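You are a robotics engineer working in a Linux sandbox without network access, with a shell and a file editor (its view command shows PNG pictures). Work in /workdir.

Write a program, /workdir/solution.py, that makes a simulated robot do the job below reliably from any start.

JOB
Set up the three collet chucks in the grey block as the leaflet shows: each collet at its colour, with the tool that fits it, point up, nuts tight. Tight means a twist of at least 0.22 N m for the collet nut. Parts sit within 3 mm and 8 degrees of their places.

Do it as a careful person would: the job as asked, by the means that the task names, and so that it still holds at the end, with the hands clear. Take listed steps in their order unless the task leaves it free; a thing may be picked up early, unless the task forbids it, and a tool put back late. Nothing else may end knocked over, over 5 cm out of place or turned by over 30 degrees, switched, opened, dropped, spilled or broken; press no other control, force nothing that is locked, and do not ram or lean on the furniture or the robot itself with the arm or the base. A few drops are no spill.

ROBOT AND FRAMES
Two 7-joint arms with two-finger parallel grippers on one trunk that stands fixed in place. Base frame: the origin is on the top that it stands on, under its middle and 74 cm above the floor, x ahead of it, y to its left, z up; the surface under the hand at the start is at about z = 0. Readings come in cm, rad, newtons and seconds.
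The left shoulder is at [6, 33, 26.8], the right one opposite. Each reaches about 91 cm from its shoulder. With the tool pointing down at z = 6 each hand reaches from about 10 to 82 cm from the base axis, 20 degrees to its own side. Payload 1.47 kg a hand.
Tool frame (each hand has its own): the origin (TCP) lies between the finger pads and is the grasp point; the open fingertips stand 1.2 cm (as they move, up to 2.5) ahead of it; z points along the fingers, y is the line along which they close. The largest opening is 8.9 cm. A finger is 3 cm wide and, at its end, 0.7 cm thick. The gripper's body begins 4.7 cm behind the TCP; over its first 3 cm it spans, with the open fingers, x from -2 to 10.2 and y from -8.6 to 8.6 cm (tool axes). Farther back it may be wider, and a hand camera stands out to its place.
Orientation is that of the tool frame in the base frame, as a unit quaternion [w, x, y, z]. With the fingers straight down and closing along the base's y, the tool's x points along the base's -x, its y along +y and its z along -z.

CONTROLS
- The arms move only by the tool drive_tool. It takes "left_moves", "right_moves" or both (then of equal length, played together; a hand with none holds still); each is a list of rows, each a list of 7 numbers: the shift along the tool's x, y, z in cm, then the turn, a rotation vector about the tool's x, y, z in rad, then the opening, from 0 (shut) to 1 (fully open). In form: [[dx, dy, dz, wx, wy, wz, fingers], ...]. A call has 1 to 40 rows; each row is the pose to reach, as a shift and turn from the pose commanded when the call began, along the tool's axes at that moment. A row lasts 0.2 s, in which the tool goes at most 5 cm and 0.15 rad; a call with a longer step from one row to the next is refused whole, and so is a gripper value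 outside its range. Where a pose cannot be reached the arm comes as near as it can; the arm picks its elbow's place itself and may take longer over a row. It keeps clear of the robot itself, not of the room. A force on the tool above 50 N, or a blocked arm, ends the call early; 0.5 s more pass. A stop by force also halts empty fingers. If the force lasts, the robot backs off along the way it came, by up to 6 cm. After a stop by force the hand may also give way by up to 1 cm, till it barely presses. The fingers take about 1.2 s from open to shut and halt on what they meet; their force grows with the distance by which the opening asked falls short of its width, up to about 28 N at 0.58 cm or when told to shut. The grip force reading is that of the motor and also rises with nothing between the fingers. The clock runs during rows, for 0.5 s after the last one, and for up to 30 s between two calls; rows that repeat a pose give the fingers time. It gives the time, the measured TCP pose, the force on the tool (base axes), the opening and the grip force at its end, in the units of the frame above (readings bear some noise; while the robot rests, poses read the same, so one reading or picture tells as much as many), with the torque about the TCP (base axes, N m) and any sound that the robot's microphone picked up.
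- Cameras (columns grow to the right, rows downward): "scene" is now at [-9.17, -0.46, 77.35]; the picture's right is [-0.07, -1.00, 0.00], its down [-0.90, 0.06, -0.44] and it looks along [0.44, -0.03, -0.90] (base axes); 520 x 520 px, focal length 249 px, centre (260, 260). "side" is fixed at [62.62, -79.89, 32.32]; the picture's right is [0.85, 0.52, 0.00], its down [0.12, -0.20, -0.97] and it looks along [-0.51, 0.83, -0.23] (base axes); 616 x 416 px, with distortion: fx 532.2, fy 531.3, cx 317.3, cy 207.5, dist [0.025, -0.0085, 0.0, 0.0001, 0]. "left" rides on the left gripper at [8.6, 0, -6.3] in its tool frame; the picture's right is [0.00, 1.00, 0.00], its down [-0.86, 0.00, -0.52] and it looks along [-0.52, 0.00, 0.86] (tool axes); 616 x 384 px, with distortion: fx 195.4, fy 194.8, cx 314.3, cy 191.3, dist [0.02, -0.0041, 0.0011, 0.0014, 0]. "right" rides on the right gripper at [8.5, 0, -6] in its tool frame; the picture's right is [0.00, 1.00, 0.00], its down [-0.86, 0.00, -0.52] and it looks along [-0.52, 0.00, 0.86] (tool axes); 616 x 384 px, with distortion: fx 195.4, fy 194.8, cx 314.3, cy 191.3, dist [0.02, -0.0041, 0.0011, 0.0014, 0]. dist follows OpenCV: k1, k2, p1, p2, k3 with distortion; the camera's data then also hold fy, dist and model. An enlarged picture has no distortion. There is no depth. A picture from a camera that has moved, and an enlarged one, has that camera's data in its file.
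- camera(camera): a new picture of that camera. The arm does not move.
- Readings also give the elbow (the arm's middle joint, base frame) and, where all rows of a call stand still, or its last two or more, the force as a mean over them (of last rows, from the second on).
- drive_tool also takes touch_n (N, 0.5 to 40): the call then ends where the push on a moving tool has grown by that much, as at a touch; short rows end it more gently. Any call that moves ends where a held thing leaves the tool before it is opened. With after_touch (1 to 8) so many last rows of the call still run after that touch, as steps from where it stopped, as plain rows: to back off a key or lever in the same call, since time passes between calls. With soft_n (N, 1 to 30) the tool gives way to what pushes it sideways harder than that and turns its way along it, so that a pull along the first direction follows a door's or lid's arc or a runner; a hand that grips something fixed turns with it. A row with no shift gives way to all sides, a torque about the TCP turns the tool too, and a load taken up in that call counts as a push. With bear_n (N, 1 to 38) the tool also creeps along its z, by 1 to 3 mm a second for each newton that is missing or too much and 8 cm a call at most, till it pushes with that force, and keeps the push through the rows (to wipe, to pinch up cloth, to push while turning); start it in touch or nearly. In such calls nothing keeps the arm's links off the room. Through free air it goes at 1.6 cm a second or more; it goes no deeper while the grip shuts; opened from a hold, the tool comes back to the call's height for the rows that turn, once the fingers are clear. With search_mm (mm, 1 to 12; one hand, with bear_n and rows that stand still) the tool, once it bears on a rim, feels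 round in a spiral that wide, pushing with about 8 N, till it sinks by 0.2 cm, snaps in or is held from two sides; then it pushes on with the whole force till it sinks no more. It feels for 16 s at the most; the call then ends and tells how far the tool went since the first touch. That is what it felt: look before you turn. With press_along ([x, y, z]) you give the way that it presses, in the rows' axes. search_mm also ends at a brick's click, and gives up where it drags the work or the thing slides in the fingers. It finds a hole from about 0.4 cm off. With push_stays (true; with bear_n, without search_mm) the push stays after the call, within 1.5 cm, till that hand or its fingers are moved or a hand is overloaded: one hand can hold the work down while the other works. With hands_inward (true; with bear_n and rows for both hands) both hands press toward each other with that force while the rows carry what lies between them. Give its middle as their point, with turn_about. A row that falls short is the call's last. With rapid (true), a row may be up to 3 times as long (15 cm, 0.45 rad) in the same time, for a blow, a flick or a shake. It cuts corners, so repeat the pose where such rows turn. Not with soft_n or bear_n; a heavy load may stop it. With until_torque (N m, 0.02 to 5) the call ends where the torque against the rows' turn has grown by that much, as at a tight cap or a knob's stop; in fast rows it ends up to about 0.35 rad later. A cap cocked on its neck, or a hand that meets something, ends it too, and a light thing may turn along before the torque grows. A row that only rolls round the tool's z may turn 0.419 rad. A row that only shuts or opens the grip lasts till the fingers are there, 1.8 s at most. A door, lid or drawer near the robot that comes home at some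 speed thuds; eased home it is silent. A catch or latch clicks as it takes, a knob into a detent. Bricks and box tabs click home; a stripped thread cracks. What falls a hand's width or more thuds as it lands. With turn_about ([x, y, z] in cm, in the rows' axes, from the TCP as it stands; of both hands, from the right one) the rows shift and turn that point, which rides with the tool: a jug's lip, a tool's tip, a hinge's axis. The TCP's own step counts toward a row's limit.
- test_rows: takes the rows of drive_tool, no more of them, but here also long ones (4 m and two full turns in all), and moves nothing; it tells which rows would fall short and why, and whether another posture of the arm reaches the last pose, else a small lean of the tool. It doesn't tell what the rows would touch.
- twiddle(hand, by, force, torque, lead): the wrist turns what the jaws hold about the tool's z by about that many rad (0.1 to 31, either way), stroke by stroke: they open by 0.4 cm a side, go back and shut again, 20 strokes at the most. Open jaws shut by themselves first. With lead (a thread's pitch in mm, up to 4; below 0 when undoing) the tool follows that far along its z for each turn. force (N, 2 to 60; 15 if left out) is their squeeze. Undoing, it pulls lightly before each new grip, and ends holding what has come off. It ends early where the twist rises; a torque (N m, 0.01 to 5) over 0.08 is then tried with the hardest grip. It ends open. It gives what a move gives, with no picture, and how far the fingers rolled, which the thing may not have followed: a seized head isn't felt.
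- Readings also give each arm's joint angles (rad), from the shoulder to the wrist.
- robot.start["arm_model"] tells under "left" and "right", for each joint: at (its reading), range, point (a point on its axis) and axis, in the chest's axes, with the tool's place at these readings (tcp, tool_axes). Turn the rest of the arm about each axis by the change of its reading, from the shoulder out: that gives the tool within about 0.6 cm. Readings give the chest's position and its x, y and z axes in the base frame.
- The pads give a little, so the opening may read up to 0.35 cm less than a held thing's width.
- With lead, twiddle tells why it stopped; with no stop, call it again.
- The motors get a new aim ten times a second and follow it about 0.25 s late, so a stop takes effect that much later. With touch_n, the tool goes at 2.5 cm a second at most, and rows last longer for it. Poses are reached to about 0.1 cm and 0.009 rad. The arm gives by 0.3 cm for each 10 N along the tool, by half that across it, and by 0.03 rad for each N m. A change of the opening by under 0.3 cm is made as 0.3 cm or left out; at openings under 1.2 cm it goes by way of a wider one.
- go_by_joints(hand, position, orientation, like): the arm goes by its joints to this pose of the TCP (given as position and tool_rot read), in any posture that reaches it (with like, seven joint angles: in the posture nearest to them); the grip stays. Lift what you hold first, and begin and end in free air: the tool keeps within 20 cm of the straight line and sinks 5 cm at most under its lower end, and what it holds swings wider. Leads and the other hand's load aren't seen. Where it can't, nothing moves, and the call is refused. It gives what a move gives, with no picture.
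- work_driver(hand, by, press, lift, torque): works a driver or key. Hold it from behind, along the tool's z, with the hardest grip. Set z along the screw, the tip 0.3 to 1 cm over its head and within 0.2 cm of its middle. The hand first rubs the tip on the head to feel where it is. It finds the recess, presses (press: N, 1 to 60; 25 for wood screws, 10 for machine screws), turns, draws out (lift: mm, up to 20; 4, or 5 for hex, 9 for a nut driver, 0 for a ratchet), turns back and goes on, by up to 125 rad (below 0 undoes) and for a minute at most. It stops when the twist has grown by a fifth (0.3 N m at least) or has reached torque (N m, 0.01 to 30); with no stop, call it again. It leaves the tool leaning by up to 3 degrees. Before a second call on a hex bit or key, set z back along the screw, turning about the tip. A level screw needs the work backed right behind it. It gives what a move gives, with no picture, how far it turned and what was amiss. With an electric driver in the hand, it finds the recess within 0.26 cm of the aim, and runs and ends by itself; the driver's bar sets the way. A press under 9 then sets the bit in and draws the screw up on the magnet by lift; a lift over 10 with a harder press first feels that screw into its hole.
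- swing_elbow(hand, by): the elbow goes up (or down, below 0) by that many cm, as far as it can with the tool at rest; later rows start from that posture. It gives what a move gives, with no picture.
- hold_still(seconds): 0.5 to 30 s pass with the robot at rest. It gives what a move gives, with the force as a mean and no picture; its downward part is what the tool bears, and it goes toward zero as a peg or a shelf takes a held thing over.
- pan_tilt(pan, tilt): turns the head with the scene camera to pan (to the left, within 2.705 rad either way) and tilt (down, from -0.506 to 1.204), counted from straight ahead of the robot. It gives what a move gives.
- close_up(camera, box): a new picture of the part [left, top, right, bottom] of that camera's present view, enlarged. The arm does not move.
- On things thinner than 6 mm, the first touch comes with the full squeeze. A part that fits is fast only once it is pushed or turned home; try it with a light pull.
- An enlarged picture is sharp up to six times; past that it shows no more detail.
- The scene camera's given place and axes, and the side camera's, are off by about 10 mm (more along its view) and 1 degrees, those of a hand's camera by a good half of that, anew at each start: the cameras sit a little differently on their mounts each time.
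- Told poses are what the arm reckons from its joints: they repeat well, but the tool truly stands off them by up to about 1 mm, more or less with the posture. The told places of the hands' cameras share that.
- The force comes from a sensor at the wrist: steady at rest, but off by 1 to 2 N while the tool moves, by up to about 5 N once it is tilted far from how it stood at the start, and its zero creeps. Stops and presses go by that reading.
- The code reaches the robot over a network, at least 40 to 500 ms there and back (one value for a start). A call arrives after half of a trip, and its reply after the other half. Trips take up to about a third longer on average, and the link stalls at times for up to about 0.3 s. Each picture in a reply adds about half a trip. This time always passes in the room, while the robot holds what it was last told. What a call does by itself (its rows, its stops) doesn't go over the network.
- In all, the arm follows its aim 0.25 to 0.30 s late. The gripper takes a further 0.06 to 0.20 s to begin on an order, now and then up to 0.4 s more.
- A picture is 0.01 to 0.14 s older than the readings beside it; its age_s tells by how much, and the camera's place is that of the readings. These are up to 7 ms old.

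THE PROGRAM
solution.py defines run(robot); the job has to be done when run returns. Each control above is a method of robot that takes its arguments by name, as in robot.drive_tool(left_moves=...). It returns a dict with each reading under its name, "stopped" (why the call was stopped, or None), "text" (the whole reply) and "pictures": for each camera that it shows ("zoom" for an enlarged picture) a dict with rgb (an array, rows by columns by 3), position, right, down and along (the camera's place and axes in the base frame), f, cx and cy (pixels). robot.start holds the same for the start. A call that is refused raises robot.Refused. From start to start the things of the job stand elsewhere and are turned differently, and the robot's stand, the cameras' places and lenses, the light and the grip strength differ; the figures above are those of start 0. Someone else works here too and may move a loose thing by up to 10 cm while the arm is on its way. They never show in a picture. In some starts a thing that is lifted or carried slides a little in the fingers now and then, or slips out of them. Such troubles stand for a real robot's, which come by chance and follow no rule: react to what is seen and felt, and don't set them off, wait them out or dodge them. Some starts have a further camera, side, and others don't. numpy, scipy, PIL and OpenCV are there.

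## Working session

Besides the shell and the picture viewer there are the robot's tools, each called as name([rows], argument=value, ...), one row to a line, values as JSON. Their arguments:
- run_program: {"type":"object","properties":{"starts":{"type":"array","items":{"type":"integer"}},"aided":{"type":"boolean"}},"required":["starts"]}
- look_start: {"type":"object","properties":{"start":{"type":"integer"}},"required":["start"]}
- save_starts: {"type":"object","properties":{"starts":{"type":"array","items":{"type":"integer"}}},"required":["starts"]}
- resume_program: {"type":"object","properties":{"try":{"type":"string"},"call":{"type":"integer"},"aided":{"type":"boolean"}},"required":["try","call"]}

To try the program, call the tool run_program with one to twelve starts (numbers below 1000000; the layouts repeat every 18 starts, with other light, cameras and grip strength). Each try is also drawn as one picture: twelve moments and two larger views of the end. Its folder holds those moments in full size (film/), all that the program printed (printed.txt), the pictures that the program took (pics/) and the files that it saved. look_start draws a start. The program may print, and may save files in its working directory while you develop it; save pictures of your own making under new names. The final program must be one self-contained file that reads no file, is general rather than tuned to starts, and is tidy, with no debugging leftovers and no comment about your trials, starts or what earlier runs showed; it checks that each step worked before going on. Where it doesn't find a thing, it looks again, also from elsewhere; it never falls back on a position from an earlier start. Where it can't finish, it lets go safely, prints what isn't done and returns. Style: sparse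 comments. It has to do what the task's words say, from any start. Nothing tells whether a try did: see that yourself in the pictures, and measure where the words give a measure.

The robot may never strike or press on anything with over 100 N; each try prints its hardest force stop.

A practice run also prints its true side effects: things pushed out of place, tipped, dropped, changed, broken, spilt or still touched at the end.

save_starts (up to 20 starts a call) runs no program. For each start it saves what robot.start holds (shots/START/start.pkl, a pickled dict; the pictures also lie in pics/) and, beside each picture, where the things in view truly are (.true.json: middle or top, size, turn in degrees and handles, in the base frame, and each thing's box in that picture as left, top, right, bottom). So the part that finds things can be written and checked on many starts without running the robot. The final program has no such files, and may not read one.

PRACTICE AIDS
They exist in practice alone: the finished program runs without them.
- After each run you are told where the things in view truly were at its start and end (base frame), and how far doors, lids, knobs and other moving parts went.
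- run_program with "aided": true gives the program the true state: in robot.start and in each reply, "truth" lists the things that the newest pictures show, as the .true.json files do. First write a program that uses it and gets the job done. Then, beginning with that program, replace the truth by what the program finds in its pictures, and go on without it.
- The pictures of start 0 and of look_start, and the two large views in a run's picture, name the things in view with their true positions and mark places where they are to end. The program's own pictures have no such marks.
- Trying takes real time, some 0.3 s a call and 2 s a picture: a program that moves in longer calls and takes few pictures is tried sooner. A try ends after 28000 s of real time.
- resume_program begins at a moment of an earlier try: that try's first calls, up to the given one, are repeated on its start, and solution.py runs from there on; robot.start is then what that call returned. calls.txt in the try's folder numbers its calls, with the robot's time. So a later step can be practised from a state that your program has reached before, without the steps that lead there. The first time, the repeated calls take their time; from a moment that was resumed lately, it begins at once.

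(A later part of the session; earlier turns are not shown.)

```bash
cd /workdir; cat src/g_world.py; cat off.py g6.py g9.py dev.py t1.py
```

```text
# ---------------------------------------------------------------- keeping track of the things

class Thing:
    """A shape at pose T, known to about error cm. It is fixed once it sits in the grey block."""

    def __init__(self, shape, T, error=0.1):
        self.shape, self.T, self.error, self.fixed, self.holder = shape, T, error, False, None

    middle = property(lambda self: apply(self.T, self.shape.middle))
    axis = property(lambda self: self.T[:3, 2])
    upright = property(lambda self: self.T[2, 2] > 0.9)

    def solids(self, doubt=1.0):
        return [Solid(self.T @ T, half, min(self.error, doubt)) for T, half in self.shape.bulk]


def stances(shape, view, spot):
    """Groups of poses in which a shape can rest on the table with its key material at that pixel, and their odds."""
    def placed(turn):
        T = shape.settled(pose(turn=turn)) if shape.round else pose(turn=turn)
        anchor = apply(T, shape.anchor)
        return shifted(T, view.at_height(spot, anchor[2]) - anchor)

    if not shape.round:
        yaws = range(0, 180, 6) if shape.key == WOOD else range(-40, 41, 5)
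        return [(1, [placed(rot(Z * rad(yaw))) for yaw in yaws])]
    lean = rot(Y * rad(80 if shape is CHUCK else 90))
    groups = [(0.95 if shape is CHUCK else 0.8, [placed(rot(Z * rad(yaw)) @ lean) for yaw in range(0, 360, 15)])]
    if shape not in TOOLS:
        groups.append((1, [placed(rot(Z * rad(yaw))) for yaw in range(0, 180, 15 if shape is CHUCK else 180)]))
    return groups + ([(0.8, [placed(rot(X * np.pi))])] if shape is NUT or shape in COLLETS else [])


class World:
    def __init__(self):
        self.things, self.confirmed, self.in_rack, self.log = [], [], list(TOOLS), []

    def every(self, shape):
        return [thing for thing in self.things if thing.shape is shape]

    def solids(self, *left_out):
        return [solid for thing in self.things if thing not in left_out for solid in thing.solids()]

    def backdrop(self, view, *left_out):
        """The material that each pixel should show without those things."""
        image = np.where(view.on_table, TABLE, UNKNOWN).astype(np.uint8)
        things = [thing for thing in self.things if thing not in left_out]
        for thing in sorted(things, key=lambda t: (t.shape.round, -norm(t.middle - view.T[:3, 3]))):
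            if thing.shape in (BLOCK, LEAFLET):
                rim = thing.shape.paint(np.zeros_like(image), view, thing.T, 1)
                image[cv2.dilate(rim, np.ones((7, 7))) > 0] = UNKNOWN if thing.shape is LEAFLET else SLATE
            if thing.shape is not LEAFLET:
                thing.shape.paint(image, view, thing.T)
        image[view.blocked] = UNKNOWN
        return image

    def masks(self, view, thing):
        """What lies behind the thing in this picture, and what hides it."""
        hidden = view.blocked.astype(np.uint8)
        eye = view.T[:3, 3]
        for other in self.things:
            if other is not thing and other.shape.round and norm(other.middle - eye) < norm(thing.middle - eye):
                other.shape.paint(hidden, view, other.T, 1)
        return self.backdrop(view, thing), cv2.dilate(hidden, np.ones((5, 5))) > 0

    def floor_under(self, shape, T):
        """The height that a thing standing there rests on."""
        for carrier in self.every(CARRIER) if shape is CHUCK and T[2, 2] > 0.9 else []:
            if (np.abs(apply(inverse(carrier.T), T[:3, 3])[:2]) < (2.5, 9.5)).all():
                return 0.6
        return 0.5 if shape in TOOLS and T[2, 2] > 0.9 else 0.0

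    def refine(self, thing, views, reach):
        """Fits a resting thing's pose to the pictures' edges. Gives the share of its outline that they bear out."""
        shape, start, middle = thing.shape, thing.T, thing.middle
        lying = abs(start[2, 2]) < 0.9
        floor = self.floor_under(shape, start)
        across = unit(np.cross(Z, thing.axis))

        def moved(p):
            T = shifted(turned(turned(start, thing.axis * p[4], middle), Z * p[2] + across * p[3], middle), (p[0], p[1], 0))
            return shape.settled(T, floor) if shape.round else T

        masks = {view: self.masks(view, thing) for view in views}
        spread = (1, 1, 0.2 * (lying or shape is CHUCK or not shape.round), *[0.15 * (lying and shape is CHUCK)] * 2)
        p, edges = fit(views, shape, lambda p, view: inverse(view.T) @ moved(p), spread, reach, masks.get)
        thing.T = moved(p)
        return np.mean([e.support(inverse(e.view.T) @ thing.T) for e in edges])

    def observe(self, view, afresh=()):
        """Brings what is known up to date with a picture. Things seen better than before are found afresh."""
        self.confirmed, earlier = [], []
        for thing in [t for t in self.things if not t.fixed and not t.holder and t.shape is not BLOCK]:
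            if not view.inside(view.project(thing.middle), -view.scale(thing.middle) * thing.shape.span / 2):
                continue
            error = view.error_at(thing.middle)
            match = Evidence(view, self.backdrop(view, thing)).match(thing.shape, [thing.T], 0.3 + error + thing.error)
            if match.seen > (0.45 if thing.shape is LEAFLET else 0.85):
                if match.share < 0.15 or thing in afresh:
                    self.things.remove(thing)
                elif error < 0.8 * thing.error or norm(match.T - thing.T) > 0.5 + error + thing.error:
                    self.things.remove(thing)
                    earlier.append(thing)
                else:
                    self.confirmed.append(thing)
        for shapes in ([BLOCK], [LEAFLET], [CARRIER, RACK], [NUT, CHUCK, TOOLS[2]], *([s] for s in COLLETS + TOOLS[:2])):
            self.discover(view, shapes)
            for thing in [t for t in earlier if t.shape in shapes]:
                if len(self.every(thing.shape)) < thing.shape.count and all(
                        norm(t.middle - thing.middle) > thing.shape.radius for t in self.things if t.shape in shapes):
                    self.things.append(thing)
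            if RACK in shapes:
                self.stock_rack(view)

    def stock_rack(self, view):
        """Puts the tools that have not been taken yet in the drill block's holes."""
        rack = next((thing for thing in self.confirmed if thing.shape is RACK), None)
        if not rack or not self.in_rack:
            return
        holes = [rack.T @ pose((0, k * RACK_PITCH, 0.5)) for k in (-1, 0, 1)]
        self.things = [thing for thing in self.things if thing.shape not in self.in_rack]
        evidence = Evidence(view, self.backdrop(view))
        gains = [[evidence.match(shape, [T], 0.2).gain for T in holes] for shape in self.in_rack]
        order = max(itertools.permutations(range(3), len(gains)), key=lambda o: sum(g[k] for g, k in zip(gains, o)))
        for shape, k in zip(self.in_rack, order):
            self.things.append(Thing(shape, holes[k], rack.error))
            self.things[-1].holder = rack

    def discover(self, view, shapes):
        """Adds the things of these shapes (with one key material) that the picture shows and that were not expected."""
        missing = [s for s in shapes if len(self.every(s)) < s.count and s not in self.in_rack]
        shapes = [s for s in shapes if s in missing or s not in TOOLS + [BLOCK, LEAFLET]]
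        if not shapes:
            return
        evidence = Evidence(view, self.backdrop(view))
        for spot in evidence.spots(shapes[0], 4 + 3 * len(shapes), 0.07 if missing else 0.3):
            thing = self.explain(view, evidence, shapes, spot)
            if thing:
                known = self.every(thing.shape)
                if len(known) >= thing.shape.count:
                    stale = [t for t in known if t not in self.confirmed and not t.fixed and not t.holder]
                    if not stale or thing.support < 0.7:
                        continue
                    self.things.remove(min(stale, key=lambda t: norm(t.middle - thing.middle)))
                self.things.append(thing)
                self.confirmed.append(thing)
                evidence = Evidence(view, self.backdrop(view))

    def explain(self, view, evidence, shapes, spot):
        """The thing that best accounts for what the picture shows at that spot, if any does."""
        matches = []
        for shape in shapes:
            for odds, poses in stances(shape, view, spot):
                match = evidence.match(shape, poses, 0.3 * shape.span + 0.4 * np.ptp(shape.keyed, axis=0).max())
                if match.share > 0.1:
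                    T = shape.settled(match.T, self.floor_under(shape, match.T)) if shape.round else match.T
                    match = evidence.match(shape, [T], 0.15 * shape.span)
                    if match.share > 0.25 and match.seen > (0.25 if shape is LEAFLET else 0.75):
                        matches.append((odds, match))
        best, top = None, max([odds * match.gain for odds, match in matches], default=0)
        for odds, match in matches:
            if odds * match.gain < 0.65 * top:
                continue
            shape = match.shape
            thing = Thing(shape, match.T, view.error_at(apply(match.T, shape.middle)) + 0.5 * (1 - match.seen))
            thing.support = self.refine(thing, [view], 0.12 * shape.span)
            thing.merit = odds * match.gain * thing.support
            thing.match = match; self.log.append(thing)
            inside = apply(thing.T, shape.middle + np.outer((-0.3, 0, 0.3), Z * shape.length))
            others = [t for t in self.confirmed + self.every(BLOCK) + self.every(LEAFLET)
                      if not (t.shape is CARRIER and shape is CHUCK and thing.upright)]
            if (thing.support > (0.45 if shape.round else 0.7) and thing.support + min(match.share, 0.8) - match.clutter > 0.8
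                    and clearance(inside, 0, [s for t in others for s in t.solids(0)]) > 0
                    and (best is None or thing.merit > best.merit)):
                best = thing
        return best
# offline helpers
import glob,sys,time
exec(''.join(open(f).read() for f in sorted(glob.glob('/workdir/src/*.py'))))
from logmont import load,sheet
np.set_printoptions(precision=3,suppress=True,linewidth=170)
DATA=['runs/008_start0/log.pkl']+[f'runs/009_start{s}/log.pkl' for s in range(19,28)]
class Cam:
    def __init__(s,mount): s.tint=None; s.mount=mount; s.calibrated=True
def chains(f):
    import pickle,re
    n=int(re.search(r'start(\d+)',f).group(1))%18; d=pickle.load(open(f'/workdir/shots/{n}/start.pkl','rb'))
    ch=pose(d['chest position'],np.transpose(d['chest axes']))
    return {h:Chain(d['arm_model'][h],ch) for h in('left','right')},d['head pan, tilt'][0]
def mkview(e,cam=None,ch=None):
    tool=e['tool']; solids=e.get('robot',[])
    solids=[Solid(*s) for s in solids]
    if ch and not solids:
        solids=camera_pole(ch[1])
        for name,c in ch[0].items():
            solids+=c.column+[Solid.ball(c.base+Z*26.7,11)]
    v=View(dict(rgb=e['rgb'],f=e['f'],cx=e['centre'][0]+.5,cy=e['centre'][1]+.5),cam or Cam(inverse(tool)@e['T']),tool,e['width'],solids)
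    v.e=e
    return v
def draw(view,shape,seen,im=None,colour=(0,255,0),z=1):
    im=cv2.resize(view.rgb.astype('u1'),None,fx=z,fy=z,interpolation=cv2.INTER_CUBIC) if im is None else im
    pts,n,a,b=Edges.sample(view,shape,seen,None)
    for u in view.pixels(apply(seen,pts[a!=b])): cv2.circle(im,tuple(np.round(((u+.5)*z-.5)*16).astype(int).tolist()),8,colour,-1,cv2.LINE_AA,4)
    return im
import pickle
BY={'collet chuck':CHUCK,'collet nut':NUT,'chuck carrier block':CARRIER,'drill block':RACK,'collet chuck leaflet':LEAFLET,**{s.name:s for s in COLLETS+TOOLS}}
def true_pose(t):
    sh=BY[t['name']]; R=rot(Z*rad(t['yaw']+(90 if sh in(CARRIER,RACK,LEAFLET) else 0)))
    return sh,pose(np.array(t['centre'])-Z*sh.length/2,R)
def sets():
    cal=pickle.load(open('/workdir/cal.pkl','rb'))
    for f in DATA:
        L=load(f); truth={}
        for t in [e for e in L if 'truth' in e][0]['truth']: truth[t['name'],tuple(np.round(np.array(t['centre'])/1.5))]=t
        B=pose(np.round(cal[f,'right'][1][:3,3]))
        cams={k:Cam(cal[f,k][0]) for k in('left','right')}; ch=chains(f)
        yield f,[mkview(e,cams[e['tag'].split()[1]],ch) for e in L if e['tool'] is not None],list(truth.values()),B
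def overlay(v,things,z=1):
    im=cv2.resize(v.rgb.astype('u1'),None,fx=z,fy=z,interpolation=cv2.INTER_CUBIC)
    if z==1: im[v.blocked]=im[v.blocked]*(1,.75,.75)
    for t in things:
        if apply(inverse(v.T),t.middle)[2]>5: im=draw(v,t.shape,inverse(v.T)@t.T,im,z=z)
    return im
exec(open('off.py').read())
import pickle
def label_init(v,B):
    t=v.tones; out=[]
    masks=[t[...,0]>1.9*np.maximum(t[...,1],t[...,2]), t[...,2]>1.6*np.maximum(t[...,0],t[...,1]), (t[...,1]>2.0*t[...,2])&(t[...,1]>.9)]
    c=[]
    for m in masks:
        n,l,st,ce=cv2.connectedComponentsWithStats(m.astype('u1')); c.append([(v.at_height(ce[k],5.36),ce[k]) for k in range(1,n) if st[k,4]>1.5*v.scale(v.at_height(ce[k],5.36))**2*.5])
    best=min(itertools.product(*c),key=lambda t:abs(norm(t[0][0]-t[1][0])-7.5)+abs(norm(t[2][0]-t[1][0])-7.5)+norm(t[0][0]+t[2][0]-2*t[1][0]))
    return np.array([b[1] for b in best])
OUT={}
for f in DATA:
    L=load(f)
    for hand in('right','left'):
        try:
            vs=[mkview(e) for e in L if e['tag']=='cal '+hand]; told=inverse(vs[0].tool)@vs[0].T; B=pose(vs[0].e['block']*(1,1,0))
            place=lambda p,v: inverse(v.tool@told@nudge(p))@B@pose((p[6],p[7],0),rot(Z*p[8]))
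            good=[];uv=[]
            for v in vs:
                try: uv.append(label_init(v,B)); good.append(v)
                except ValueError: pass
            lab=np.array([(-3.13,y,5.36) for y in(7.5,0,-7.5)])
            spread=np.array([.6,.6,1,.012,.012,.012,3,3,.2])
            s=least_squares(lambda p:np.concatenate([(v.pixels(apply(place(p,v),lab))-u).ravel()/2 for v,u in zip(good,uv)]+[p/spread]),np.zeros(9),loss='soft_l1')
            p0=s.x
            p,E=fit(good,BLOCK,lambda p,v:place(p0+p,v),spread,.5); p=p+p0
            print(f[5:16],hand,len(good),p*[1,1,1,57.3,57.3,57.3,1,1,57.3]+np.r_[[0]*6,B[:2,3],0],[round(e.support(place(p,e.view)),2) for e in E])
            OUT[f,hand]=(told@nudge(p),B@pose((p[6],p[7],0),rot(Z*p[8])))
        except Exception as ex: print(f,hand,repr(ex))
pickle.dump(OUT,open('cal.pkl','wb'))
exec(open('off.py').read())
ims=[];tags=[]
for f,V,truth,B in sets():
    t0=time.time(); W=World(); W.things.append(Thing(BLOCK,B)); out=[]
    for k,v in enumerate([v for v in V if 'survey' in v.e['tag']]+[v for v in V if 'survey' not in v.e['tag']]):
        W.log=[]; W.observe(v)
        for t in W.log:
            c=[(norm((np.array(u['centre'])-(t.T[:3,3] if t.shape is LEAFLET else t.middle))[:2]),u) for u in truth if BY[u['name']] is t.shape]
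            d,u=min(c,key=lambda x:x[0]) if c else (-1,None); acc=t in W.things
            right=u is not None and d<1.5 and ((u['tilt']>45)==(abs(t.T[2,2])<.7)) and t.T[2,2]>-.7
            sc=t.support+t.match.share-t.match.clutter
            dup=right and not acc and any(x.shape is t.shape and norm(x.middle-t.middle)<1 for x in W.confirmed)
            if u is not None and not dup and (acc!=right or (right and (sc<1.0 or t.support<.6 or d>.1+t.error and '22' not in f))):
                print(f[5:16],k,v.e['tag'],t.shape.name,'ACC' if acc else 'rej','ok' if right else 'WRONG',t.middle,'d %.2f e %.2f up %.1f share %.2f seen %.2f clut %.2f sup %.2f'%(d,t.error,t.T[2,2],t.match.share,t.match.seen,t.match.clutter,t.support))
                if len(ims)<12 and (acc!=right or t.support<.6): ims.append(overlay(v,[t])); tags.append(f[5:16]+f' {k} '+t.shape.name)
    errs=[]
    for u in truth:
        c=[norm((np.array(u['centre'])-t.middle)[:2]) for t in W.things if BY[u['name']] is t.shape]
        if 'leaf' in u['name'] and c: print('leaflet',W.every(LEAFLET)[0].T[:2,3],np.degrees(bearing(W.every(LEAFLET)[0].T[:,0])).round(1),u['centre'],u['yaw']+90)
        elif not c or min(c)>.15: errs.append((u['name'],round(float(min(c)),2) if c else None))
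    print('==',f[5:16],round(time.time()-t0,1),len(W.things),errs)
if ims: sheet(ims,'v/a.png',3,1,tags)


import pickle, time
np.set_printoptions(precision=3,suppress=True,linewidth=170)
LOG=[]
def keep(tag,view,**k):
    import io
    ok,buf=cv2.imencode('.png',view.rgb.astype('u1'))
    with open('log.pkl','ab') as f: pickle.dump(dict(tag=tag,png=buf,f=view.f,centre=view.centre,T=view.T,tool=view.tool,width=view.width,**k),f)
    return view
def make_hands(robot):
    shared=dict(robot.start); L,R=Hand(robot,'left',shared),Hand(robot,'right',shared); L.other,R.other=R,L
    return L,R
def run(robot):
    t0=time.time()
    L,R=make_hands(robot)
    n=0
    unknown=[Solid(pose((35,0,6)),(45,90,6)),Solid(pose((68,0,13)),(22,90,14))]
    for h in sorted((L,R),key=lambda h:-abs(h.T[1,3])):
        s=1 if h is L else -1
        r=h.go([Route(0,pose((8,s*68,32),facing(rad(s*90+a)))) for a in(-90,90)],unknown)
    sv=keep('scene',scene_view(robot))
    for p in ((25,25,0),(25,-10,0),(25,-45,0)): keep('tile',scene_view(robot,np.array(p,float),34))
    truth=robot.camera(camera='scene')['truth']
    seen={}
    for t in list(robot.start['truth'])+list(truth): seen[(t['name'],tuple(t['centre']))]=t
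    truth=list(seen.values()); solids=[]
    for t in truth:
        c=np.array(t['centre']); T=pose(c,rot(Z*rad(t['yaw'])))
        if 'leaflet' in t['name']:
            if abs(c[2]-13.3)<1 and not any(isinstance(s,tuple) for s in solids): solids.append(Solid(T@pose((0,1,-1),rot(X*rad(54))),(21,16.5,1.5))); leaf=c
        elif t['tilt']>20: solids.append(Solid(pose(c),(5,2.4)))
        else: solids.append(Solid(T,np.array(t['size'])/2))
    def blobs(m):
        n,l,st,ce=cv2.connectedComponentsWithStats(m.astype('u1')); return [(sv.at_height(ce[k],5.36),st[k,4]) for k in range(1,n) if st[k,4]>8]
    im=sv.rgb/np.median(sv.rgb[220:300,150:370].reshape(-1,3),0)
    bs=blobs(im[...,2]>1.45*np.maximum(im[...,0],im[...,1])); rs=blobs(im[...,0]>1.7*np.maximum(im[...,2],im[...,1]))
    b=min(((abs(norm(b-r)-7.5)-.01*(n+m),b) for b,n in bs for r,m in rs if 15<b[0]<36),key=lambda x:x[0])[1]
    B=b+(3.3,0,0); print('block',B); solids.append(Solid(pose(B*(1,1,.5)),(3.9,13.5,3.3)))
    for h in (R,L):
        s=1 if h is L else -1
        for yaw,pitch,off,dist in ((-s*90,0,28,21),(0,25,20,20),(s*90,0,28,21)):
            routes=[]
            for dy in (0,-15,15,-30,30):
                Rm=facing(rad(yaw+dy),rad(pitch)); eye=B+(1,0,0)-dist*Rm@(-np.sin(rad(off)),0,np.cos(rad(off)))
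                routes.append(Route(abs(dy)/30,pose(eye-Rm@h.mount[:3,3],Rm)))
            r=h.go(routes,solids)
            if r is None: print('no cal',h.name,yaw)
            keep('cal '+h.name,hand_view(h,B,12),block=B,truth=truth)
        for P in ([(28,-28,0),(28,-52,0)] if h is R else [(32,15,0)]):
            r=h.go(look_routes(h,np.array(P,float),42,solids,0),solids); keep('survey '+h.name,hand_view(h,np.array(P,float),26))
        for t in truth:
            if ('chuck'==t['name'][-5:] or 'carrier' in t['name'])!=(h is L) or any(k in t['name'] for k in('leaflet','gold','silver','tap')): continue
            P=np.array(t['centre']); big='block' in t['name']
            r=h.go(look_routes(h,P,26 if big else 20,[s for s in solids if norm(s.T[:3,3]-P)>(6 if big and h is R else .1)],25 if t['name']=='drill block' else 0),solids)
            if r is None: print('no look',t['name'],P)
            if r: keep('look '+h.name,hand_view(h,P,10 if big else 8 if h is L else 6),thing=t)
        h.go([Route(0,pose((8,s*68,32),facing(rad(s*90+a)))) for a in(-90,90)],solids)
    print('t',round(time.time()-t0))
```

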